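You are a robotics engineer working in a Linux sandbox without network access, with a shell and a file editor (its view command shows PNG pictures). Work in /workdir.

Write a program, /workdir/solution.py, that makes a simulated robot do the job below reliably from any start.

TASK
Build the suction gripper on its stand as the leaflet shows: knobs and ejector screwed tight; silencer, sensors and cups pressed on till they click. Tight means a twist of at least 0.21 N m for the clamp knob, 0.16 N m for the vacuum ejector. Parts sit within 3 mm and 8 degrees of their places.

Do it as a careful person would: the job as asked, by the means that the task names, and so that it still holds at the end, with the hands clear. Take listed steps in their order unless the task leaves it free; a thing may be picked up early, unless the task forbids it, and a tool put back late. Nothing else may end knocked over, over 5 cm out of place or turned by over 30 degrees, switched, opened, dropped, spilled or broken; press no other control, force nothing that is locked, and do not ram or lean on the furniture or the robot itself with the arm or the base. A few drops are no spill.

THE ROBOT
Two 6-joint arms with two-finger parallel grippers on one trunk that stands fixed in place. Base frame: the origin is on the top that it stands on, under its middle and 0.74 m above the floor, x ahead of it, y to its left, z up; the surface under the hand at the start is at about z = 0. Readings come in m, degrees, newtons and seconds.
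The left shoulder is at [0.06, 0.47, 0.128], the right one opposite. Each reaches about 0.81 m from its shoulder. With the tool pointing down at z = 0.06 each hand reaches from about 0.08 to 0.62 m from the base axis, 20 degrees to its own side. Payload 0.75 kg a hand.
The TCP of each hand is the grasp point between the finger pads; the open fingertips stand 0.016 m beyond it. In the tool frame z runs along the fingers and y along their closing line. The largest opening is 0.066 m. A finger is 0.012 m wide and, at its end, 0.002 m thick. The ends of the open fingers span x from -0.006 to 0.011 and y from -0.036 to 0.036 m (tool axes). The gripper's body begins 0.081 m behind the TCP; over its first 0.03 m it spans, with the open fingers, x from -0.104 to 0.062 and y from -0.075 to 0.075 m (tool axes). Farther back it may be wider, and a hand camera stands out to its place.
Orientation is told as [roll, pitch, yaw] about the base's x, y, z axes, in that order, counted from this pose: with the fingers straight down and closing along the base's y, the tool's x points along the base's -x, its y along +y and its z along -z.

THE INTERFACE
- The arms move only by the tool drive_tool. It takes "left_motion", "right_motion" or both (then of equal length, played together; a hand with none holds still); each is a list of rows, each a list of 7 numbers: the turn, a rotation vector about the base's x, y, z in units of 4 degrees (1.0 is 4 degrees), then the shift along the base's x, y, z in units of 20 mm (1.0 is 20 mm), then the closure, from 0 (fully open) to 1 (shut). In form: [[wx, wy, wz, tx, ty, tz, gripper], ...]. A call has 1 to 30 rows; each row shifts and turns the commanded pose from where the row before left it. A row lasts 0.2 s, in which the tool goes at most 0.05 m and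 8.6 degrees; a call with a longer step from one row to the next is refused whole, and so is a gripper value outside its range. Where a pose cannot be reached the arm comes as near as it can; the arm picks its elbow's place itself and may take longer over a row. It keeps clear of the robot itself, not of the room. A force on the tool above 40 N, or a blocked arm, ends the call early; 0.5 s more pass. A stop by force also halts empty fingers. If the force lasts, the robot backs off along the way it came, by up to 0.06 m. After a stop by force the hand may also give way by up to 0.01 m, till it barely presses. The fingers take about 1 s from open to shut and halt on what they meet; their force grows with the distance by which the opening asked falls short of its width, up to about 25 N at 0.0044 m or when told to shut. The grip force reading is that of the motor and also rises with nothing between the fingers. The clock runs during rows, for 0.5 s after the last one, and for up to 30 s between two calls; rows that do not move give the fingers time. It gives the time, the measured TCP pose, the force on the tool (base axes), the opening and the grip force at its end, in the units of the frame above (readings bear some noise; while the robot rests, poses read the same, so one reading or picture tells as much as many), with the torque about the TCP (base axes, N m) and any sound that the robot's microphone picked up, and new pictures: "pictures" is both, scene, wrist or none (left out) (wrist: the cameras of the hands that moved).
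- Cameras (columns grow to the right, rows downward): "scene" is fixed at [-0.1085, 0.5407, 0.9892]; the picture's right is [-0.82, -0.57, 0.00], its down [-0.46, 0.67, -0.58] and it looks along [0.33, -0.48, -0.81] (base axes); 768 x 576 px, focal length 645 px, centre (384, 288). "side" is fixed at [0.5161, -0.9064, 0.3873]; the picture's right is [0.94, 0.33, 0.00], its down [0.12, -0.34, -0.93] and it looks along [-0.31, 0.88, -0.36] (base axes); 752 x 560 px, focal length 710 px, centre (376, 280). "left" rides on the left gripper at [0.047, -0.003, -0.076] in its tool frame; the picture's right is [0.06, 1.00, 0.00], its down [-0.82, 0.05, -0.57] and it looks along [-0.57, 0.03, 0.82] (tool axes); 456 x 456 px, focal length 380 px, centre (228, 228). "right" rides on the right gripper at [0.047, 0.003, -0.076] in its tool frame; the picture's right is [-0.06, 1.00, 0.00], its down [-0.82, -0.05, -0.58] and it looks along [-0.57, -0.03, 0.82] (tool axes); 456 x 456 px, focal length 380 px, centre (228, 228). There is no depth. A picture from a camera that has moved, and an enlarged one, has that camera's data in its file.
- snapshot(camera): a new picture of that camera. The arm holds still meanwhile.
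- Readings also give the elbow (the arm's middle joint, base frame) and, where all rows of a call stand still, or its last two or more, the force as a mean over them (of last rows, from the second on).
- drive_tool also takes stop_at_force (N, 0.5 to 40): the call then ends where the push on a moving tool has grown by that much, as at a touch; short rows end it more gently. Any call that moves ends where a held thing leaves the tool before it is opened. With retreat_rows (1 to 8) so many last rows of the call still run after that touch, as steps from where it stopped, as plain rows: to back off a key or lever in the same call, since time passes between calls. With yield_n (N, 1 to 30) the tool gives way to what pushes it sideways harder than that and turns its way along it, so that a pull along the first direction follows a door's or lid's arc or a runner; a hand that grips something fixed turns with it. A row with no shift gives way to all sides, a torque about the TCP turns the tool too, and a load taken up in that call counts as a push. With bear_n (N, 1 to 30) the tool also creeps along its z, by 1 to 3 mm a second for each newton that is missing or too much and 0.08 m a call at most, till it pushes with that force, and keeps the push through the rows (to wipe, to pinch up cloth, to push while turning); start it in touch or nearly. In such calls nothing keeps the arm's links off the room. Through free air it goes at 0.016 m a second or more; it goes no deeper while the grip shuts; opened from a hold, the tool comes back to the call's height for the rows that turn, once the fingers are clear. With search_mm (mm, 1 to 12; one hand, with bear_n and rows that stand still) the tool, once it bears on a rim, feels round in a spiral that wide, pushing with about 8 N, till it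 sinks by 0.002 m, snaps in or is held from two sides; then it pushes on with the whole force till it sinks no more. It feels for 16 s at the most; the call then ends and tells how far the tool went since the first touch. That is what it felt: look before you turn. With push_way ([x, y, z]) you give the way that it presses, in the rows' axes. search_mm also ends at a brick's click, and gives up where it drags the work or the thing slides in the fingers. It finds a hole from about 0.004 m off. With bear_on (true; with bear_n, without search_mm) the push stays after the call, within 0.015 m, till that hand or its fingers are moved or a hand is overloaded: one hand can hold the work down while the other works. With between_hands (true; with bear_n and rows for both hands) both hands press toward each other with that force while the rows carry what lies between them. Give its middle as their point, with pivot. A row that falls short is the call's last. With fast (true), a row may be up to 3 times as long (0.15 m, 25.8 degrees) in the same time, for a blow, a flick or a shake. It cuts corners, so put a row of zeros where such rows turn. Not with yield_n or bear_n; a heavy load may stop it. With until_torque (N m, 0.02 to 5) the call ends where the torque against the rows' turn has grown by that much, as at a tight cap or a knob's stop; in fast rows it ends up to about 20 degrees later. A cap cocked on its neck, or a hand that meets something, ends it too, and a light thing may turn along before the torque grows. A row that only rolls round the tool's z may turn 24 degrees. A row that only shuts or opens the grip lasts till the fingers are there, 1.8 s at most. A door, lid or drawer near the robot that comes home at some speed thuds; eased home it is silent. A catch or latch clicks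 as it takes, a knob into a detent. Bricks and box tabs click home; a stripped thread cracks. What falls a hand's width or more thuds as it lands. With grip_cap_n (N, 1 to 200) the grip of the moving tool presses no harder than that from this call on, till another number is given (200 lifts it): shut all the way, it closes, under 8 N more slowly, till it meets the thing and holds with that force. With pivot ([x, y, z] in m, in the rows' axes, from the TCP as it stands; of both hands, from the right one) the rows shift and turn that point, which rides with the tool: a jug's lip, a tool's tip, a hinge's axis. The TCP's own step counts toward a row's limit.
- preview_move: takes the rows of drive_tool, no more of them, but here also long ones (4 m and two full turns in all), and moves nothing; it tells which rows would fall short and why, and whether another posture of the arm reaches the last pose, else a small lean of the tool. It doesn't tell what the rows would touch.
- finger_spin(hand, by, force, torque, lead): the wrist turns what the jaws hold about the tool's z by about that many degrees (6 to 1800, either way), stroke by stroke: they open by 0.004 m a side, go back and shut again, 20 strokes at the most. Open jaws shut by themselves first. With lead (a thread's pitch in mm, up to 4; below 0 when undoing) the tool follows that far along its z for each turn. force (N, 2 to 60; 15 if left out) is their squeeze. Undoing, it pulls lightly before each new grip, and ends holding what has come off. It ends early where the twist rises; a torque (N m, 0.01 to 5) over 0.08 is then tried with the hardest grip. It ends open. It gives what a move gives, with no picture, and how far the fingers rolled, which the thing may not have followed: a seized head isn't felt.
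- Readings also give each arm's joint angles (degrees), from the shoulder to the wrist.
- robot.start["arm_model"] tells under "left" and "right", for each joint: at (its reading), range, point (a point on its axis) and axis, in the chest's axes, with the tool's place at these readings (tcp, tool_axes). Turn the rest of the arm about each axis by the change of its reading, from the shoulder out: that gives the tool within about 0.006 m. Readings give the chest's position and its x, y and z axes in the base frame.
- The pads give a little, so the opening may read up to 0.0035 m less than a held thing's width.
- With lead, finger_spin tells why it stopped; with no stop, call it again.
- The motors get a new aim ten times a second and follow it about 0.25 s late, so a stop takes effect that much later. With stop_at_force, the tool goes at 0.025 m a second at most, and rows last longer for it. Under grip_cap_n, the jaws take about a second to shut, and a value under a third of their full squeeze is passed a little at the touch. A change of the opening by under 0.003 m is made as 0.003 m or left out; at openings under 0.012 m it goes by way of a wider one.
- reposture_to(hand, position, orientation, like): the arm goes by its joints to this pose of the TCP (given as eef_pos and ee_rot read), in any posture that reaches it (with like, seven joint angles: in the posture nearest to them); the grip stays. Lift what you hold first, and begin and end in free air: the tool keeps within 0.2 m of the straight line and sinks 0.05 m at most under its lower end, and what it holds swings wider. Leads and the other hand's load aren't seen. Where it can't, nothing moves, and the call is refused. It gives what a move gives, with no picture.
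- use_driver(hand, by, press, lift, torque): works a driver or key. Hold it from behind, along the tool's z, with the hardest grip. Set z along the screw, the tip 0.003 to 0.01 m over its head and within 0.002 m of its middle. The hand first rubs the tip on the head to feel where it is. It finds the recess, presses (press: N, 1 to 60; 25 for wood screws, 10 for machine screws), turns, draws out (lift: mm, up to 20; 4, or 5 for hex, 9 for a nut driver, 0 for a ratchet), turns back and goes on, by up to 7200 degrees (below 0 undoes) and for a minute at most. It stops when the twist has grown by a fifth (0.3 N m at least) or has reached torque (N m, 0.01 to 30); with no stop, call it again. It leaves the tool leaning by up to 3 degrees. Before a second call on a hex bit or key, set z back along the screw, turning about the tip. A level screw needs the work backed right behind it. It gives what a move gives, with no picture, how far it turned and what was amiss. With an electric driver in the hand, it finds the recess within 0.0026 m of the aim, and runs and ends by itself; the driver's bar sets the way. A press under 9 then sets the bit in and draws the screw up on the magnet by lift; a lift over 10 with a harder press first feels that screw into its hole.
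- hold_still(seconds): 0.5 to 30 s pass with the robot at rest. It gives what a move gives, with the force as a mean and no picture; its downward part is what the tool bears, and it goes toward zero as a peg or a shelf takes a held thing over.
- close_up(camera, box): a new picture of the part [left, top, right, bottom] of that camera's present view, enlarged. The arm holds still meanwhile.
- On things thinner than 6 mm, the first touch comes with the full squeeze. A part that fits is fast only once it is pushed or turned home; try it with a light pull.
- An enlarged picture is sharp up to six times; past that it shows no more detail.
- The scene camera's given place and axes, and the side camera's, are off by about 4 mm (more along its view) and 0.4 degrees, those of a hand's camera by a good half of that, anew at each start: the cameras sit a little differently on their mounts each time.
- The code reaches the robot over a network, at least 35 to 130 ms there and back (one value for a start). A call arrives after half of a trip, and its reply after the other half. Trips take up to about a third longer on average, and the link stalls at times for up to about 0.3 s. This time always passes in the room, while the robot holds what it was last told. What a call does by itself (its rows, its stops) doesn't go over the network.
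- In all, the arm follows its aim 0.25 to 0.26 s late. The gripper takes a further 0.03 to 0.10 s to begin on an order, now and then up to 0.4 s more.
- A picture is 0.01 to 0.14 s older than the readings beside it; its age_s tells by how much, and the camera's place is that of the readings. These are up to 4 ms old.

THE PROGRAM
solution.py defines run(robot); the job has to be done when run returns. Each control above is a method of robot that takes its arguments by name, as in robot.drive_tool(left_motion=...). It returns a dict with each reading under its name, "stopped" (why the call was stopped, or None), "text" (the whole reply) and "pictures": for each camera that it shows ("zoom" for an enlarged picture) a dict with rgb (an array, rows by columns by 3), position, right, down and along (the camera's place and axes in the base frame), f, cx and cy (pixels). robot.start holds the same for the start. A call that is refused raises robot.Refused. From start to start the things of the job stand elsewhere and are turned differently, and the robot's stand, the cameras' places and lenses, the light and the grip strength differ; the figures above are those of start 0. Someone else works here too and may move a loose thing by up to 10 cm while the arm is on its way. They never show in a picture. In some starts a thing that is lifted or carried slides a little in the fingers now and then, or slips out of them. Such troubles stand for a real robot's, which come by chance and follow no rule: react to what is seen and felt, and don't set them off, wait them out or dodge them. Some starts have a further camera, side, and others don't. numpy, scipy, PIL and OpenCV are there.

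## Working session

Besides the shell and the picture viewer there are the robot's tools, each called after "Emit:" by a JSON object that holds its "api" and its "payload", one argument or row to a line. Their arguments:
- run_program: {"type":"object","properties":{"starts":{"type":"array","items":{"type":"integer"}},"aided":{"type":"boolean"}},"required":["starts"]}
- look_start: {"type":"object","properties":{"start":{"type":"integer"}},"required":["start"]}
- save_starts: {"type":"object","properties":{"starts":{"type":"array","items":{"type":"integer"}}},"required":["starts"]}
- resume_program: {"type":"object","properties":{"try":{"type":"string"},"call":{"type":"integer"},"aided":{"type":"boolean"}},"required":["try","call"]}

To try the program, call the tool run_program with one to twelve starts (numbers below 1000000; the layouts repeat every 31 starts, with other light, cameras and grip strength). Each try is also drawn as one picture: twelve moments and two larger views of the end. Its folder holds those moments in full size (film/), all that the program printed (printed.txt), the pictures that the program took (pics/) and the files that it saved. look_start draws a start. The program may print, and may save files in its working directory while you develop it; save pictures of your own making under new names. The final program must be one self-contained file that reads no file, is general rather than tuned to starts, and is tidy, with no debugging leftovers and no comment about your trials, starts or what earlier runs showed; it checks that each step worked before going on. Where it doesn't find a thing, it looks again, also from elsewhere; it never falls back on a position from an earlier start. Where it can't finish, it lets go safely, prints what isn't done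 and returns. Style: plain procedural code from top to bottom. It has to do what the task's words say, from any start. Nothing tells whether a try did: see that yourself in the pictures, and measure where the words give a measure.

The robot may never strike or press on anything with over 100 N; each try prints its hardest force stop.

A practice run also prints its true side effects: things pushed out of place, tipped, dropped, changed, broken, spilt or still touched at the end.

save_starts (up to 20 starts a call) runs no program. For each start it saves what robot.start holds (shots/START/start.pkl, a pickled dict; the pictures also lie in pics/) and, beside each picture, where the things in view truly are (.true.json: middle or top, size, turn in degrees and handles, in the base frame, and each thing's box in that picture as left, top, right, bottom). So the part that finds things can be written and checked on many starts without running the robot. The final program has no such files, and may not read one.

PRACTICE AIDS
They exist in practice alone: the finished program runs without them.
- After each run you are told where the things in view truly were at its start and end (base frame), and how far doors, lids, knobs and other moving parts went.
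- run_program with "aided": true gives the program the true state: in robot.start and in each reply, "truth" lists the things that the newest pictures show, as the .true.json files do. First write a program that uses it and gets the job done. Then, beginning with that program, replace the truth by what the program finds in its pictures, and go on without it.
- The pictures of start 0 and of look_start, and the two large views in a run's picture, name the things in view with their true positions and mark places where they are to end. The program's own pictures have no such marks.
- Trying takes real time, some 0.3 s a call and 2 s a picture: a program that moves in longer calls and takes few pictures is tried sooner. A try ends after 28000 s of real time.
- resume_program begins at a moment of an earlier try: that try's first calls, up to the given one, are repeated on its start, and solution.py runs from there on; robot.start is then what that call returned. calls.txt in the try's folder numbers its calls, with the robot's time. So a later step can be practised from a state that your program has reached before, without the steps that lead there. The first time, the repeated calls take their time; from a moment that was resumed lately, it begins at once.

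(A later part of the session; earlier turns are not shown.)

```bash
cd /workdir && cat src/m_seat.py src/n_main.py
```

```text
# ---------------------------------------------------------------- putting parts on their seats

PITCH = {"knob": 1.15 * MM, "ejector": 1.35 * MM}
TIGHT = {"knob": 0.21, "ejector": 0.16}
# To what height over its place a held part is lowered, and below what height it is past the rim (mm).
SINK = {"spine": (0, 5), "cross arm": (1, 20), "knob": (5, 10.5), "ejector": (4, 8.5), "silencer": (0, 4.5),
        "sensor": (0, 6.5), "spring": (1.5, 23), "cup": (0, 4.5)}


def spin_on(seat, T):
    """How far a pose is turned about a seat's axis."""
    local = inv(seat) @ T
    return np.arctan2(local[1, 0] - local[0, 1], local[0, 0] + local[1, 1])


def carrier_of(step):
    """The shape and the pose of what a step's part goes on."""
    carrier = STEPS[step][1]
    if carrier is None:
        return STAND, S["stand"]
    return KINDS[S["built"][carrier]["kind"]]["model"], S["built"][carrier]["T"]


def sight_carrier(views, step):
    """Measure what a step's part goes on. Gives the seat's pose."""
    (model, T), seat = carrier_of(step), seat_pose(step)
    things = [thing for thing in in_the_way(views, model, T) if thing[1] is not T]
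    prior = belief(seat[:3, 3], (1.5, 1.5, 0.5), (0.3, 0.3, 1.0))
    starts = [T] + [guess for _, guess in slide(views[0], model, T, 10, things)]
    rough = max((fit(views[:1], model, start, prior, things, mean=T) for start in starts), key=lambda f: f[1])[0]
    found, agree, count, _ = fit(views, model, rough, prior, things, (5, 3, 2, 1.5, 1.5), T)
    note('seat', agree, count, ((found @ inv(T) @ seat)[:3, 3] - seat[:3, 3]) * 1000, rotvec(found @ inv(T)) / DEG)
    if agree < 0.45 or count < 25:
        return seat
    if agree > 0.6 and STEPS[step][1] is not None:
        S["built"][STEPS[step][1]]["T"] = pose((*found[:2, 3], T[2, 3]), rot_z(spin_on(pose(), found)))
    return found @ inv(T) @ seat


def sight_seat(view, side, step):
    """Measure the held part and its seat in the same pictures. Gives the seat's pose."""
    part, seat = S["held"][side], seat_pose(step)
    K = KINDS[part["kind"]]
    views = [view]
    if not K["spins"]:
        views.append(zoom(view, np.vstack([apply(part["T"], K["skin"]), apply(seat, K["skin"] * [1, 1, 0.4])])))
    feel(views, side)
    return sight_carrier(views, step)


def aligned(kind, seat, T):
    """The pose on a seat that is nearest to a part's pose."""
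    spin = spin_on(seat, T)
    return seat @ pose(R=rot_z(np.round(spin / np.pi) * np.pi if KINDS[kind]["spins"] else spin))


def over_seat(side, seat, height):
    """The tool's pose that holds its part so high over a seat."""
    part = S["held"][side]
    return shifted(aligned(part["kind"], seat, part["T"]), height * seat[:3, 2]) @ inv(part["in_hand"])


def off_seat(part, seat):
    """How far a part is beside and above a seat."""
    x, y, z = apply(inv(seat), part["T"][:3, 3])
    return np.hypot(x, y), z


def bring_over(side, step):
    """Carry the held part to over its seat. Gives the seat's pose."""
    part = S["held"][side]
    kind, entry = part["kind"], KINDS[part["kind"]]["entry"]
    put = put_as_held(side, turned(kind, seat_pose(step)), entry + 0.025)
    if not put:
        raise RuntimeError("the %s does not lie right in the hand" % kind)
    seat = sight_seat(view_from(side, shifted(put[1] @ inv(part["in_hand"]), (entry + 0.025) * EZ)), side, step)
    straight(side, over_seat(side, seat, entry + 0.012), 0.006)
    return seat


def line_up(side, seat):
    """Sink the held part to just over a seat in short steps, correcting its place on the way."""
    part = S["held"][side]
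    entry = KINDS[part["kind"]]["entry"]
    for height in (0.004, 0.0028, 0.002, 0.0015):
        straight(side, over_seat(side, seat, min(entry + height, off_seat(part, seat)[1])), 0.003)
        beside, above = off_seat(part, seat)
        note('at', height * 1000, apply(inv(seat), part["T"][:3, 3]) * 1000, tilt_of(inv(seat) @ part["T"]) / DEG)
        if above < entry + 0.0005 or beside < 0.6 * MM and above < entry + 0.004:
            return


def lower(side, seat):
    """Lower the held part along its seat's axis in short steps, till it is down or something bears it.
    Gives the last height asked for."""
    part = S["held"][side]
    entry, (last, caught) = KINDS[part["kind"]]["entry"], np.array(SINK[part["kind"]]) * MM
    second = entry - 0.0065
    for height in (entry - 0.003, *np.linspace(second, last, 2 + int((second - last) / 0.008))):
        beside, above = off_seat(part, seat)
        if above > height:
            down = shifted(S["at"][side], (height - above) * seat[:3, 2])
            straight(side, down if beside < 0.7 * MM else over_seat(side, seat, height), 0.003)
            note('lower', height * 1000, apply(inv(seat), part["T"][:3, 3]) * 1000, np.array(S["reply"][side + "_force"]))
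            above = off_seat(part, seat)[1]
            if above > max(caught, height + 0.004) or above > height + 0.0012 and bearing(side) > 9:
                break
    return height


def slip_on(side, step):
    """Get the held part onto its seat. Where it catches on the rim, it is lifted and tried a little to one side.
    Gives the seat's pose."""
    part = S["held"][side]
    kind, entry, caught = part["kind"], KINDS[part["kind"]]["entry"], SINK[part["kind"]][1] * MM
    if S["built"].pop(step, None):
        part["seated"] = False
        follow(side, way_up(side, entry + 0.012 - off_seat(part, seat_pose(step))[1]))
    seat = bring_over(side, step)
    for attempt in range(12):
        seat = sight_seat(view_after(side, line(side, S["at"][side], over_seat(side, seat, entry + 0.006), 0.003)), side, step)
        if tilt_of(part["T"]) > 5 * DEG:
            seat = bring_over(side, step)
            continue
        aim = shifted(seat, 0.35 * MM * np.sqrt(attempt) * rot_z(2.4 * attempt)[0])
        line_up(side, aim)
        asked = lower(side, aim)
        if off_seat(part, seat)[1] > caught and attempt % 4 == 3 and kind not in (*PRESSED, "spring"):
            feel_round(side, -seat[:3, 2])
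        if off_seat(part, seat)[1] < caught:
            seat = sight_seat(snap(side), side, step)
            beside, above = off_seat(part, seat)
            note('seen', attempt, beside * 1000, above * 1000, tilt_of(inv(seat) @ part["T"]) / DEG)
            if above < caught and beside < 0.003 and tilt_of(part["T"]) < 12 * DEG:
                part["seated"], S["built"][step] = True, part
                return seat
        follow(side, way_up(side, entry + 0.007 - asked))
    raise RuntimeError("the %s does not go on its seat" % kind)


def screw(side, seat):
    """Turn the held part down its thread, stroke by stroke; the last turn is a slow one. True once it is tight."""
    part = S["held"][side]
    kind, height, snug = part["kind"], off_seat(part, seat)[1], False
    for _ in range(13):
        if not snug:
            by, snug = roll(side, 162 * DEG - S["q"][side][5], until_torque=0.12)
            snug = snug or twist(side) > 0.17
            height = max(height - PITCH[kind] * by / (2 * np.pi), 0)
            note('roll', by / DEG, height * 1000, apply(inv(seat), part["T"][:3, 3]) * 1000, opening(side) * 1000, twist(side))
        grip(side, KINDS[kind]["width"] + 0.014)
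        roll(side, -60 * DEG * ((S["q"][side][5] + 162 * DEG) // (60 * DEG)))
        note('back', apply(inv(seat), part["T"][:3, 3]) * 1000)
        settle(side, over_seat(side, seat, height), 1.2 * MM, tries=3)
        grip(side, 0)
        if snug:
            by, stopped = roll(side, 30 * DEG, 1.5 * DEG, until_torque=1.4 * TIGHT[kind])
            note('tighten', by / DEG, stopped, opening(side) * 1000, twist(side))
            if stopped or twist(side) > TIGHT[kind] + 0.04:
                return True
            snug = twist(side) > 0.12
    return False


def put_on(side, step):
    """Put the held part on its seat, screw it tight if it has a thread, and let go. Gives the view after that."""
    part = S["held"][side]
    snaps, seat = S["snaps"], seat_pose(step)
    on_thread = part["seated"] and part["kind"] in SCREWED and off_seat(part, seat)[1] < SINK[part["kind"]][1] * MM
    seat = sight_seat(snap(side), side, step) if on_thread else slip_on(side, step)
    part["fast"] = screw(side, seat) if part["kind"] in SCREWED else S["snaps"] > snaps
    return let_go(side, release_width(side))


# ---------------------------------------------------------------- checking and pressing home

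def measure(view, step):
    """Fit a built-in part to a view. True if it is seen on its seat, False if it is missing, None if it is hidden."""
    part = S["built"][step]
    kind, K = part["kind"], KINDS[part["kind"]]
    seat = aligned(kind, seat_pose(step), part["T"])
    others = in_the_way([view], K["model"], seat, [part])
    survey_maps(view)
    whole = dict(view, bench=view["free"] > 0)
    if showing(whole, kind, seat, others)[0] < 0.25:
        return None
    reach_of = np.vstack([apply(shifted(seat, rise * EZ), K["skin"]) for rise in (0, K["entry"] / 2)])
    views = [view] if K["spins"] else [view, zoom(view, reach_of, 20)]
    prior = belief(seat[:3, 3], (1.5, 1.5, 6), 1.5 if K["spins"] else 4)
    fits = []
    for spin in range(0, 60, 10) if kind == "knob" else (0,):
        mean = seat @ pose(R=rot_z(spin * DEG))
        fits += [(fit(views[:1], K["model"], shifted(mean, rise * EZ), prior, others, mean=mean), rise, mean)
                 for rise in np.arange(0, K["entry"] + 0.002, 0.004)[:3 if kind == "knob" else None]]
    (T, *_), _, mean = max(fits, key=lambda f: f[0][1] - 4 * f[1])
    T, agree = fit(views, K["model"], T, prior, others, (5, 3, 2, 1.5, 1.5), mean)[:2]
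    colour = showing(whole, kind, T, others)[1]
    note('measure', kind, agree, colour, apply(inv(seat), T[:3, 3]) * 1000, rotvec(inv(seat) @ T) / DEG)
    if agree < (0.3 if colour > 0.5 and K["colour"] not in PLAIN else 0.5) or colour < 0.15 and agree < 0.65:
        return False
    part["T"] = T if not K["spins"] or seat[:3, 0] @ seat_pose(step)[:3, 0] > 0 else T @ pose(R=rot_z(np.pi))
    return True


def is_there(step, view):
    """Whether a built-in part is on its seat, by the given view or by others from round about."""
    part, side = S["built"][step], S["busy"]
    verdicts = [measure(view, step) if view else None]
    for side, quarter in [(s, k) for s in (side, other_side(side)) for k in (0, 2, 1, 3)]:
        if verdicts[-1] or verdicts.count(False) >= 3 or part["fast"] and view:
            break
        view = look(side, middle(part), (0.17, 0.21), (90 * quarter + np.array([0, 20, -20])) * DEG, (0.3, 0, 0.55))
        verdicts.append(view and measure(view, step))
    return bool(verdicts[-1]) or part["fast"] or False not in verdicts


def sits(step):
    part, seat = S["built"][step], seat_pose(step)
    beside, above = off_seat(part, seat)
    return above < (0.007 if part["kind"] == "spring" else 0.0025) and beside < 0.0035 and tilt_of(part["T"]) < 6 * DEG


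def top_of(part):
    return apply(part["T"], KINDS[part["kind"]]["skin"][:, 2].max() * EZ)


def press_pose(part, width):
    """The handiest way to set the fingertips on a part's top: the hand, its pose and the point of it that touches."""
    space, top, options = room(part), top_of(part), []
    for side in SIDES:
        for lean, across in ((0, 3.8), (12, 9), (-12, -1.4), (25, 9), (-25, -1.4), (38, 9), (-38, -1.4)):
            tip = np.array([across * MM, 0, 0.016])
            for yaw in ALL_ROUND:
                T = tool_pose((0, 0, 0), yaw, lean * DEG)
                T[:3, 3] = top - T[:3, :3] @ tip
                found = hand_cost(space, side, T, [width], top[2] - 0.01, HOVER)
                if found:
                    swing_by = np.linalg.norm(rotvec(T @ inv(S["at"][side]))) if side == S["busy"] else 3
                    options.append((found[0] + abs(lean) / 8 + 0.25 * swing_by, side, T, tip))
    if not options:
        raise RuntimeError("no hand can press on the %s" % part["kind"])
    return min(options, key=lambda o: o[0])[1:]


def press_home(step):
    """Press a part down with the fingertips till it clicks. Gives the view after that."""
    part, snaps = S["built"][step], S["snaps"]
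    width = 0.016 if part["kind"] == "cup" else 0.003
    side, T, tip = press_pose(part, width)
    S["trying"] = side, T.copy()
    view = view_from(side, backed(T, 0.05))
    if measure(view, step) is False:
        return view
    T[:3, 3] = top_of(part) - T[:3, :3] @ tip
    grip(side, width)
    straight(side, shifted(T, 0.012 * EZ))
    settle(side, shifted(T, 0.004 * EZ), 0.9 * MM, tip, 3)
    straight(side, shifted(T, -0.001 * EZ), 0.003)
    note('touch', side, 180 - round(tilt_of(T) / DEG), miss(side, T, tip) * 1000, np.array(S["reply"][side + "_force"]))
    press(side, tip, -EZ, range(12, 50, 4))
    part["fast"] = S["snaps"] > snaps
    if not part["fast"]:
        S["failed"].append(S["trying"])
    follow(side, way_up(side, 0.015))
    set_opening(side, OPEN)
    return view_after(side, line(side, S["at"][side], backed(T, 0.055)))


def take_again(step):
    """Take hold of a part that is on its seat. Gives the hand."""
    part = S["built"][step]
    plan = best_way(room(), part["kind"], part["T"], finishes(step))
    if not plan:
        raise RuntimeError("no hand can take the %s again" % part["kind"])
    side, in_hand = plan["side"], plan["in_hand"]
    before = levelled(part["kind"], part["T"])
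    S["trying"] = side, before @ inv(in_hand)
    measure(view_from(side, backed(before @ inv(in_hand), 0.05)), step)
    period = np.pi if KINDS[part["kind"]]["spins"] else np.pi / 3 if part["kind"] == "knob" else 1e-3
    part["T"] = part["T"] @ pose(R=rot_z(np.round(spin_on(part["T"], before) / period) * period))
    grip(side, plan["width"])
    if not close_on(side, part, in_hand, plan["width"]):
        raise RuntimeError("the %s could not be taken again" % part["kind"])
    return side


# ---------------------------------------------------------------- the job

def hunt(kind):
    """Look round until a loose part of a kind is known: first where it was lost, then everywhere, ever closer."""
    for far in (0.3, 0.3, 0.24):
        search(SIDES, lambda: loose(kind), far)
        if loose(kind):
            return
        S["unseen"] = S["open_cells"].copy()
    raise RuntimeError("no %s is to be found" % kind)


def find_hole():
    for part in loose("silencer"):
        if "hole" not in part:
            look_for_hole(part)


def carry_out(plan):
    """Take a plan's part, and set it down if the plan says so. True if it is now in the hand."""
    note('plan', plan["part"]["kind"], plan['side'], round(plan['hold'][0] / DEG), plan['hold'][2], round(plan['cost'], 2), 'spot' in plan and plan['spot'][:3, 3].round(3).tolist())
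    if not pick_up(plan):
        return False
    if "spot" in plan:
        set_down(plan["side"], plan["spot"])
    return "spot" not in plan


def clear_site():
    """Move away the parts that lie where the gripper is to be built."""
    for _ in range(14):
        find_hole()
        plans = (plan_to_clear(part) for part in loose() if hemmed_in(part))
        plan = next((plan for plan in plans if plan), None)
        if not plan:
            return
        carry_out(plan)


def fetch(step):
    """Get a step's part into a hand that can build it in. Gives that hand."""
    kind = STEPS[step][0]
    for _ in range(12):
        find_hole()
        if not loose(kind):
            hunt(kind)
            continue
        plan = plan_for(step)
        if not plan:
            raise RuntimeError("no hand can take the %s" % kind)
        if carry_out(plan):
            return plan["side"]
    raise RuntimeError("the %s could not be picked up" % kind)


def put_aside(side):
    """Lay a held part on a free place of the table."""
    part = S["held"][side]
    kind, space = part["kind"], room(more=still_to_come())
    for tilts in (KINDS[kind]["rests"], [angle(part["in_hand"][:3, 2], -EZ)]):
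        for spot in free_spots(part, [side])[:60:3]:
            for T in [T for tilt in tilts for T in lay_downs(kind, spot, tilt)]:
                if distance(space, apply(T, KINDS[kind]["skin"])) > 0.01 and put_as_held(side, alike(kind, T, part["in_hand"])):
                    return set_down(side, T)
    raise RuntimeError("there is no place to set the %s down" % kind)


def recover():
    """After a mishap: let go of a part that is on its seat, lay any other down, and get the hand clear."""
    side = S["busy"]
    part = S["held"][side]
    if part and part["seated"]:
        let_go(side, release_width(side))
    elif part:
        follow(side, way_up(side, 0.035))
        put_aside(side)
    elif arm_gap(room(), side, S["q"][side] + S["offsets"][side], opening(side)) < 0.012:
        let_go(side, max(opening(side), 0.02))


def is_done(step):
    part = S["built"][step]
    if part["kind"] in PRESSED:
        return part["fast"]
    return sits(step) and (part["fast"] or part["kind"] not in SCREWED)


def work_on(step, mends):
    """Do the next thing that a step needs. Gives the view of its part after that."""
    if step == 0 and step not in S["built"]:
        clear_site()
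    if step not in S["built"]:
        return put_on(fetch(step), step)
    if STEPS[step][0] in PRESSED and (mends % 3 or sits(step)):
        return press_home(step)
    return put_on(take_again(step), step)


def build(step):
    """Do one step of the leaflet and check it, mending what went wrong. True if it is done for sure."""
    kind, mends, troubled = STEPS[step][0], 0, False
    for _ in range(12):
        try:
            if troubled:
                recover()
                view, troubled = None, False
            else:
                mends += step in S["built"]
                view = work_on(step, mends)
            if step in S["built"] and not is_there(step, view):
                note('GONE')
                lose(S["built"].pop(step))
                mends = 0
            elif step in S["built"] and (is_done(step) or mends >= (5 if kind in PRESSED else 2)):
                done, part, seat = is_done(step), S["built"][step], seat_pose(step)
                part["T"] = seat @ pose(R=rot_z(spin_on(seat, part["T"])))
                return done
        except RuntimeError as trouble:
            note('TROUBLE', trouble)
            S["failed"].append(S["trying"])
            troubled = True
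        checkpoint()
    raise RuntimeError("the %s could not be built in" % kind)
```

```bash
cd /workdir && cat src/g_move.py src/l_pick.py
```

```text
# ---------------------------------------------------------------- moving the arms

OPEN = 0.066
SLACK = np.array([0.12, 0.68, 0.33, 0.08, 0.14, 0.16]) * DEG    # how far each joint trails its command, by friction
STIFFNESS = np.array([43, 265, 227, 10.4, 37, 10.4])    # of each joint, in N m a radian


def call(name, **arguments):
    try:
        reply = getattr(S["robot"], name)(**arguments)
    except S["robot"].Refused as refusal:
        raise RuntimeError("the robot refused: %s" % refusal)
    S["snaps"] += "snap" in str(reply.get("heard"))
    if "left_eef_pos" in reply:
        S["reply"] = reply
        for side in SIDES:
            q = read_angles(side, read_pose(reply, side))
            S["q"][side] = S["q"][side] if q is None else q
        update_hands()
    return reply


def update_hands():
    S["at"] = {side: forward(side, S["q"][side] + S["offsets"][side]) for side in SIDES}
    for side, part in S["held"].items():
        if part:
            part["T"] = S["at"][side] @ part["in_hand"]


def opening(side):
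    return S["reply"][side + "_grip_width"]


def row(A, B, side):
    return [float(v) for v in (*rotvec(B[:3, :3] @ A[:3, :3].T) / (4 * DEG), *(B[:3, 3] - A[:3, 3]) / 0.02,
                               S["closure"][side])]


def rows_to(A, B, side):
    n = int(max(np.linalg.norm(B[:3, 3] - A[:3, 3]) / 0.049, np.linalg.norm(rotvec(B @ inv(A))) / (8.5 * DEG))) + 1
    return [row(between(A, B, i / n), between(A, B, (i + 1) / n), side) for i in range(n)]


def command(q, lead):
    """The pose to ask for, so that the soft joints come to rest at these readings."""
    T = arm_pose(q)
    swung = rot_z(q[0]) @ rot_y(q[1] + q[2])
    droop = [np.cross(axis, T[:3, 2])[2] for axis in (swung[:, 1], swung[:, 2], swung @ rot_z(q[3])[:, 1])]
    fore = np.sin(q[1] + q[2])
    sag = [0, 0.4 * droop[0] - 1.22 * np.sin(q[1] + CRANK) - 0.36 * fore, -0.39 * fore, 0.43 * droop[1],
           0.38 * droop[2], 0]
    return arm_pose(q + np.array(sag) * DEG + SLACK * lead)


def drive(side, rows, **options):
    """Play rows on one arm. Raises an error if the hand loses what it holds."""
    reply = call("drive_tool", **{side + "_motion": rows}, **options)
    if not reply["stopped"] and "out of reach" in reply["text"]:
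        reply["stopped"] = "out of reach"
    if reply["stopped"]:
        S["lead"][side], S["aim"][side] = np.zeros(6), S["q"][side]
    part = S["held"][side]
    if part and S["closure"][side] == 1 and opening(side) < 0.4 * KINDS[part["kind"]]["width"]:
        S["held"][side] = None
        lose(part)
        raise RuntimeError("the %s slipped out of the hand" % part["kind"])
    return reply


def follow(side, path, rest=0, **options):
    """Drive along true joint angles, leading each joint by what its friction takes."""
    begin = S["q"][side]
    scatter = 0.3 * np.clip(S["aim"][side] - begin, -0.3 * DEG, 0.3 * DEG)
    lead = S["lead"][side].copy()
    rows, before, aim = [], begin, command(begin + scatter, lead)
    for q in path:
        q = q - S["offsets"][side]
        lead = np.clip(lead + (q - before) / (0.25 * DEG + 0.3 * SLACK), -1, 1)
        ahead = command(q, lead)
        rows += rows_to(aim, ahead, side)
        before, aim = q, ahead
    rows += [row(aim, aim, side)] * rest
    S["aim"][side] = before
    pictures = options.pop("pictures", None)
    while rows:
        now, rows = (rows, []) if len(rows) <= 30 else (rows[:26], rows[26:])
        wanted = {"pictures": pictures} if pictures and not rows else {}
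        reply = drive(side, now, **options, **wanted)
        if reply["stopped"]:
            raise RuntimeError("the %s arm was stopped: %s" % (side, reply["stopped"]))
    stuck = abs(S["q"][side] - begin) < 0.08 * DEG
    S["lead"][side] = np.where(stuck, np.clip(lead + (before - S["q"][side]) / SLACK, -1, 1), lead)
    return reply


def eased(n):
    s = np.arange(1, n + 1) / n
    return 0.6 * s + 0.2 * (1 - np.cos(np.pi * s))


def swing(side, q0, q1):
    """An even path in joint space."""
    samples = [forward(side, q0 + s * (q1 - q0)) for s in np.linspace(0, 1, 5)]
    n = max(max(np.linalg.norm(b[:3, 3] - a[:3, 3]) / 0.036, np.linalg.norm(rotvec(b @ inv(a))) / (6.5 * DEG))
            for a, b in zip(samples, samples[1:]))
    return [q0 + s * (q1 - q0) for s in eased(int(4 * n) + 1)]


def line(side, A, B, pace=0.02):
    """Joint angles along a straight line."""
    n = int(max(np.linalg.norm(B[:3, 3] - A[:3, 3]) / pace, np.linalg.norm(rotvec(B @ inv(A))) / (5 * DEG))) + 1
    path = [inverse(side, between(A, B, s)) for s in (0, *eased(n))]
    if any(q is None for q in path) or abs(np.diff(path, axis=0)).max() > 0.6:
        raise RuntimeError("a straight move is out of reach")
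    return path[1:]


def straight(side, T, pace=0.02, **options):
    return follow(side, line(side, S["at"][side], T, pace), **options)


def way_up(side, height):
    """A path that raises the hand: straight up, or by the shoulder where the arm cannot do that."""
    goal, q = shifted(S["at"][side], height * EZ), S["q"][side] + S["offsets"][side]
    if reach(side, goal, 0) is not None and reach(side, S["at"][side], 0) is not None:
        return line(side, S["at"][side], goal, 0.012)
    return swing(side, q, q - [0, height / 0.5, 0, 0, 0, 0])


def miss(side, T, point=(0.004, 0, 0.016)):
    return apply(T, point) - apply(S["at"][side], point)


def settle(side, T, within=0.5 * MM, point=(0.004, 0, 0.016), tries=4):
    """Correct the hand's pose in small steps till a point of it is in place."""
    for _ in range(tries):
        if np.linalg.norm(miss(side, T, point)) < within and np.linalg.norm(rotvec(T @ inv(S["at"][side]))) < 0.7 * DEG:
            return
        straight(side, T, 0.004)


def arm_gap(space, side, q, width, floor=0.0):
    """The least gap of an arm and what it holds to the room and to a level over the table."""
    T, held = forward(side, q), S["held"][side]
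    gap = min(body_gap(space, side, T, q), finger_gap(space, T, width), T[2, 3] - 0.016 - floor, own_gap(T, width) + 0.012)
    if held:
        points = apply(T @ held["in_hand"], KINDS[held["kind"]]["skin"])
        gap = min(gap, distance(space, points), points[:, 2].min() - floor, distance(OWN_ZONES, points) + 0.012)
    return gap


def is_clear(space, side, path, width, ends, margin):
    """Whether a path keeps a margin to everything, which may shrink towards its ends: (place, gap there).
    Away from them the hand also has to pass over parts that nobody has seen."""
    for q in path:
        p = forward(side, q)[:3, 3]
        floor = min(0.042, *(np.linalg.norm((p - end)[:2]) for end, _ in ends))
        wanted = min(margin, *(gap - 0.25 * abs(gap) - 0.001 + 0.1 * np.linalg.norm(p - end) for end, gap in ends))
        if arm_gap(space, side, q, width, floor) < wanted:
            return False
    return True


def raised(side, q, height, most=0.57):
    """The same wrist angles with the wrist at least so high, drawn in as far as that needs."""
    T = forward(side, q)
    out = (T[:3, 3] - HAND * T[:3, 2] - SHOULDER[side])
    rise = max(height - T[2, 3], 0)
    radius = np.hypot(*out[:2])
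    inward = radius - np.clip(radius, 0.22, min(most, np.sqrt(max(0.585 ** 2 - (out[2] + rise) ** 2, 0.05))))
    up = inverse(side, shifted(T, rise * EZ - inward * unit(out * [1, 1, 0])))
    if up is None:
        return q
    up[3:] = np.where(abs(up[3:] - q[3:]) > 1, q[3:], up[3:])
    return np.clip(up, Q_LOW + S["offsets"][side] + 2 * DEG, Q_HIGH + S["offsets"][side] - 2 * DEG)


def route(side, goal, space):
    """The lowest way through free air to some joint angles."""
    here = S["q"][side] + S["offsets"][side]
    width = max(opening(side), OPEN * (1 - S["closure"][side]))
    ends = [(forward(side, q)[:3, 3], arm_gap(space, side, q, width)) for q in (here, goal)]
    ways = [[]]
    for most in (0.57, 0.45, 0.33):
        for height in (0.11, 0.15, 0.19, 0.24):
            a, b = raised(side, here, height, most), raised(side, goal, height, most)
            ways += [[a], [b], [a, b], [a, np.r_[a[:3], b[3:]], b], [a, np.r_[b[:3], a[3:]], b]]
    for margin in (0.018, 0.009, 0.004) if ends[1][1] > 0 else ():
        for vias in ways:
            stops = [here] + vias + [goal]
            path = [q for a, b in zip(stops, stops[1:]) if abs(a - b).max() > 1e-6 for q in swing(side, a, b)] or [goal]
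            if is_clear(space, side, path, width, ends, margin):
                return path
    raise RuntimeError("there is no clear way for the %s arm" % side)


def travel(side, T, **options):
    park(other_side(side))
    S["busy"], goal = side, inverse(side, T)
    if goal is None:
        raise RuntimeError("a place is out of the %s arm's reach" % side)
    return follow(side, route(side, goal, room()), **options)


def set_opening(side, width):
    S["closure"][side] = float(np.clip(1 - width / OPEN, 0, 1))


def grip(side, width, **options):
    set_opening(side, width)
    return drive(side, [row(pose(), pose(), side)], **options)


def roll(side, by, step=23 * DEG, **options):
    """Turn the hand about its own axis. Gives the angle turned and whether the turn was stopped."""
    begin, n = S["q"][side][5], int(abs(by) / step) + 1
    one = row(pose(), pose(R=turn(command(S["q"][side], S["lead"][side])[:3, 2] * by / n)), side)
    stopped = drive(side, [one] * n, **options)["stopped"]
    S["aim"][side] = S["q"][side]
    return S["q"][side][5] - begin, bool(stopped)


def bearing(side):
    """How hard the hand pushes down, the joints' friction included."""
    return S["reply"].get(side + "_mean force", S["reply"][side + "_force"])[2]


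def twist(side):
    """How hard the hand twists about its own axis."""
    return -np.array(S["reply"][side + "_wrist_torque"]) @ arm_pose(S["q"][side])[:3, 2]


def feel_round(side, way):
    """Bear lightly along a true direction and feel round in a small spiral till the held part sinks."""
    q = inverse(side, shifted(S["at"][side], 0.004 * way))
    if q is not None:
        told_way = unit(arm_pose(q - S["offsets"][side])[:3, 3] - arm_pose(S["q"][side])[:3, 3])
        drive(side, [row(pose(), pose(), side)] * 2, bear_n=6, search_mm=3, push_way=told_way.tolist())
        S["lead"][side], S["aim"][side] = np.zeros(6), S["q"][side]


def press(side, point, way, forces):
    """Press a point of the hand ever harder along a true direction till something snaps, then ease off.
    Each joint is led by what its share of the force bends it, so the push stays straight."""
    q, snaps, begin = S["q"][side], S["snaps"], apply(S["at"][side], point)
    levers = np.array([apply(forward(side, q + S["offsets"][side] + 1e-6 * e), point) - begin for e in np.eye(6)]) / 1e-6
    slack = arm_angles(command(q, np.zeros(6)))
    asked = command(S["aim"][side], S["lead"][side])
    for force in (*forces, 0):
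        if force and (S["snaps"] > snaps or bearing(side) > 35 or np.linalg.norm(apply(S["at"][side], point) - begin) > 0.008):
            continue
        ahead = arm_pose(slack + levers @ way * force / STIFFNESS)
        rows = [row(between(asked, ahead, i / 3), between(asked, ahead, (i + 1) / 3), side) for i in range(3)]
        stopped = drive(side, rows + [row(ahead, ahead, side)] * 3)["stopped"]
        note('press', force, np.array(S["reply"].get(side + "_mean force", [0])), (apply(S["at"][side], point) - begin) * 1000, S["snaps"] - snaps)
        if stopped:
            return
        asked = ahead
    S["lead"][side], S["aim"][side] = np.zeros(6), q


def tool_pose(p, yaw=0.0, tilt=0.0):
    """Fingers down, then leant so that the camera's side comes down, then turned about the vertical."""
    return pose(p, rot_z(yaw) @ rot_y(-tilt) @ DOWN)


def backed(T, far):
    return shifted(T, -far * T[:3, 2])


def park(side):
    T = tool_pose(PARKED[side])
    if np.linalg.norm(S["at"][side][:3, 3] - T[:3, 3]) > 0.04:
        S["busy"] = side
        follow(side, route(side, inverse(side, T), room()))


# ---------------------------------------------------------------- picking up and setting down

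HOVER = 0.065
PADS = np.array([0.004, 0, 0.01])    # where the fingers grip, in the tool's frame


def around(part):
    return middle(part) + KINDS[part["kind"]]["model"]["radius"] * np.vstack([np.eye(3), -np.eye(3)])


def examine(view, part):
    """Find out from an enlarged picture how a loose part lies. Gives the part, or None if it is not there."""
    kind, K = part["kind"], KINDS[part["kind"]]
    before, was = part["T"], middle(part)
    detect(view)
    near = [p for p in loose(kind) if np.linalg.norm(middle(p) - was) < 0.03]
    if not near:
        return None
    part = min(near, key=lambda p: np.linalg.norm(middle(p) - was))
    views = [view]
    if not K["spins"]:
        views = [zoom(view, around(part))]
        views.insert(0, halved(views[0]))
        survey_maps(views[0])
    best = identify_anew(views[0], part, tries=6)
    if not best or best["merit"] < 0.4:
        lose(part)
        return None
    others = in_the_way(views, K["model"], best["T"], [part])
    lean = 1.0 if K["spins"] else 3.0
    as_before = identify(views[0], kind, [before], [part]) or best
    fits = [fit(views, K["model"], T, lying_belief(kind, T, 3, lean), others, (5, 4, 3, 2, 1.5, 1.5))
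            for T in (best["T"], as_before["T"])]
    T, agree = fits[int(fits[1][1] > fits[0][1] + 0.05 and as_before["merit"] > 0.3)][:2]
    part.update(best, T=T)
    if kind == "silencer":
        orient(views[1], part)
    note('examine', kind, middle(part) * 1000, tilt_of(T) / DEG, 'merit', best["merit"], 'agree', agree, 'moved', (middle(part) - was) * 1000)
    return part


def look_for_hole(part):
    """Look at the lying silencer's ends until it is plain which of them has the hole."""
    heading = np.arctan2(part["T"][1, 2], part["T"][0, 2])
    sides = sorted(SIDES, key=lambda side: np.linalg.norm(SHOULDER[side] - middle(part)) - 0.2 * (side == S["busy"]))
    for side, end in [(side, end) for side in sides for end in ((0, 180), (180,), (0,))]:
        yaws = heading + np.add.outer(end, [0, 15, -15]).ravel() * DEG
        view = look(side, middle(part), (0.17, 0.22, 0.28), yaws, (0.55, 0.45, 0.7))
        part = examine(view, part) if view else part
        if not part or "hole" in part:
            return
    part["hole"] = -part["T"][:3, 2]


def feel(views, side):
    """Measure how the held part sits in the hand. Gives how well the pictures agree."""
    part, tool = S["held"][side], views[0]["tool"]
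    model, mean = KINDS[part["kind"]]["model"], tool @ part["in_hand"]
    centre = apply(tool, PADS)
    prior = belief(centre, (2, 0.6, 1.5), (1.5, 5, 1.5), tool[:3, :3])
    starts = [mean] + [T for pitch in (-14, -7, 0, 7, 14) for _, T in slide(
        views[0], model, nudged(mean, centre, np.r_[0, 0, 0, pitch * DEG * tool[:3, 1]]), 24)]
    fits = [fit(views[:1], model, T, prior, mean=mean) for T in starts]
    ends = KINDS[part["kind"]]["skin"][::20]
    T = max(fits, key=lambda f: f[1] - 14 * np.linalg.norm(apply(f[0], ends) - apply(mean, ends), axis=1).mean())[0]
    T, agree = fit(views, model, T, prior, reaches=(4, 3, 2, 1.5, 1.2), mean=mean)[:2]
    change = inv(tool) @ T @ inv(part["in_hand"])
    slip = np.r_[apply(change, PADS) - PADS, rotvec(change)]
    note('feel', part["kind"], 'agree', agree, 'shift', slip[:3] * 1000, 'turn', slip[3:] / DEG)
    if agree > 0.4:
        part["in_hand"] = nudged(part["in_hand"], PADS, slip * [1, 0, 1, 0, 1, 0])    # the pads allow no other slip
        update_hands()
    return agree


def close_on(side, part, in_hand, width):
    """From just before a part, go in and shut the fingers on it. True if they hold it."""
    kind, grasp = part["kind"], part["T"] @ inv(in_hand)
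    settle(side, backed(grasp, 0.018), 1.5 * MM, tries=2)
    straight(side, backed(grasp, 0.004), 0.007)
    straight(side, grasp, 0.004)
    settle(side, grasp, 1.0 * MM, tries=3)
    note('grasp miss', miss(side, grasp) * 1000, S["reply"][side + "_force"])
    grip(side, 0)
    note('gripped', opening(side) * 1000, S["reply"][side + "_grasp_force"], miss(side, grasp) * 1000)
    if not -(0.016 if kind == "cup" else 0.006) < opening(side) - span(kind, in_hand) < 0.004 or opening(side) < 0.007:
        S["failed"].append((side, grasp))
        let_go(side, width)
        return False
    off = apply(inv(S["at"][side]) @ grasp, [0, 0, 0.01]) - [0, 0, 0.01]
    part["in_hand"] = shifted(in_hand, off * [1, 0, 1])
    S["held"][side] = part
    update_hands()
    return True


def lift_off(side):
    """A path that lifts the held part. From beside an arm's foot, where it can catch, it is drawn away first."""
    part, here = S["held"][side], S["at"][side]
    skin = apply(part["T"], KINDS[part["kind"]]["skin"])
    away = min(((point - foot) * [1, 1, 0] for foot in SHOULDER.values() for point in skin), key=np.linalg.norm)
    if np.linalg.norm(away) > 0.108:
        return way_up(side, 0.03)
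    clear = shifted(here, 0.114 * unit(away) - away + 0.003 * EZ)
    return line(side, here, clear, 0.008) + line(side, clear, shifted(clear, 0.027 * EZ), 0.012)


def pick_up(plan):
    """Look at the plan's part from close by and take it. False if it has to be planned anew."""
    side, part = plan["side"], plan["part"]
    kind, model = part["kind"], KINDS[part["kind"]]["model"]
    before = levelled(kind, part["T"]) @ inv(plan["in_hand"])
    S["trying"] = side, before
    view = view_from(side, backed(before, HOVER if reach(side, backed(before, HOVER)) is not None else 0.05))
    part = examine(view, part)
    pick = part and best_pick(room(), side, kind, part["T"], plan["hold"], near=before)
    if not pick or not alike_poses(levelled(kind, part["T"]) @ inv(pick[1]), before, 0.025, 35 * DEG):
        return False
    _, in_hand, width = pick
    part["T"] = levelled(kind, part["T"])
    grasp = part["T"] @ inv(in_hand)
    set_opening(side, width)
    path = line(side, S["at"][side], backed(grasp, 0.045)) + line(side, backed(grasp, 0.045), backed(grasp, 0.022), 0.012)
    closer = view_after(side, path)
    survey_maps(closer)
    others = in_the_way([closer], model, part["T"], [part])
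    T, agree = fit([closer], model, part["T"], lying_belief(kind, part["T"], 2), others)[:2]
    note('closer', agree, (T[:3, 3] - part["T"][:3, 3]) * 1000, showing(closer, kind, T, others))
    if agree < 0.3 or showing(closer, kind, T, others)[1] < 0.1:
        straight(side, backed(grasp, 0.05))
        lose(part)
        return False
    part["T"] = shifted(part["T"], apply(T, model["middle"]) - middle(part))
    if not close_on(side, part, in_hand, width):
        lose(part)
        return False
    feel([view_after(side, lift_off(side))], side)
    return True


def release_width(side):
    """The opening that frees the held part and keeps the fingers clear of what stands round it."""
    part, space = S["held"][side], room()
    widths = np.minimum(span(part["kind"], part["in_hand"]) + np.array([12, 9, 6]) * MM, OPEN)
    return max(widths, key=lambda width: min(finger_gap(space, S["at"][side], width), 0.002))


def draw_back(side):
    """Draw the empty hand back along its axis, or upward where it has no room for that. Gives the view from there."""
    here = S["at"][side]
    near = backed(here, 0.025)
    for end in (backed(here, HOVER), backed(here, 0.05), shifted(near, 0.03 * EZ)):
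        if reach(side, end, 0) is not None and own_gap(end, opening(side)) > -0.004:
            try:
                return view_after(side, line(side, here, near, 0.01) + line(side, near, end))
            except RuntimeError:
                break
    return view_after(side, way_up(side, 0.05))


def let_go(side, width):
    grip(side, width)
    S["held"][side] = None
    return draw_back(side)


def set_down(side, spot):
    """Lay the held part on the table, as at the pose spot or turned about its axis."""
    part = S["held"][side]
    kind = part["kind"]
    put = put_as_held(side, alike(kind, spot, part["in_hand"]))
    if not put:
        raise RuntimeError("the %s cannot be set down" % kind)
    _, T, width = put
    view = view_from(side, shifted(T @ inv(part["in_hand"]), 0.03 * EZ))
    feel([view], side)
    detect(view)
    goal = T @ inv(part["in_hand"])
    goal[2, 3] += max(0, lowest(kind, T) + MM - apply(goal, finger_points(width))[:, 2].min())
    if distance(solids([placed_shape(p) for p in others_than()]), apply(T, KINDS[kind]["skin"])) < 0.004:
        raise RuntimeError("something lies where the %s was to be set down" % kind)
    straight(side, shifted(goal, 0.006 * EZ), 0.01)
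    straight(side, shifted(goal, 0.001 * EZ), 0.004)
    straight(side, shifted(goal, -0.0015 * EZ), 0.003)
    note('down', miss(side, goal) * 1000, S["reply"][side + "_force"])
    view = let_go(side, width)
    part.update(T=T, grain=1.0, hole=-T[:3, 2])
    detect(view)
```

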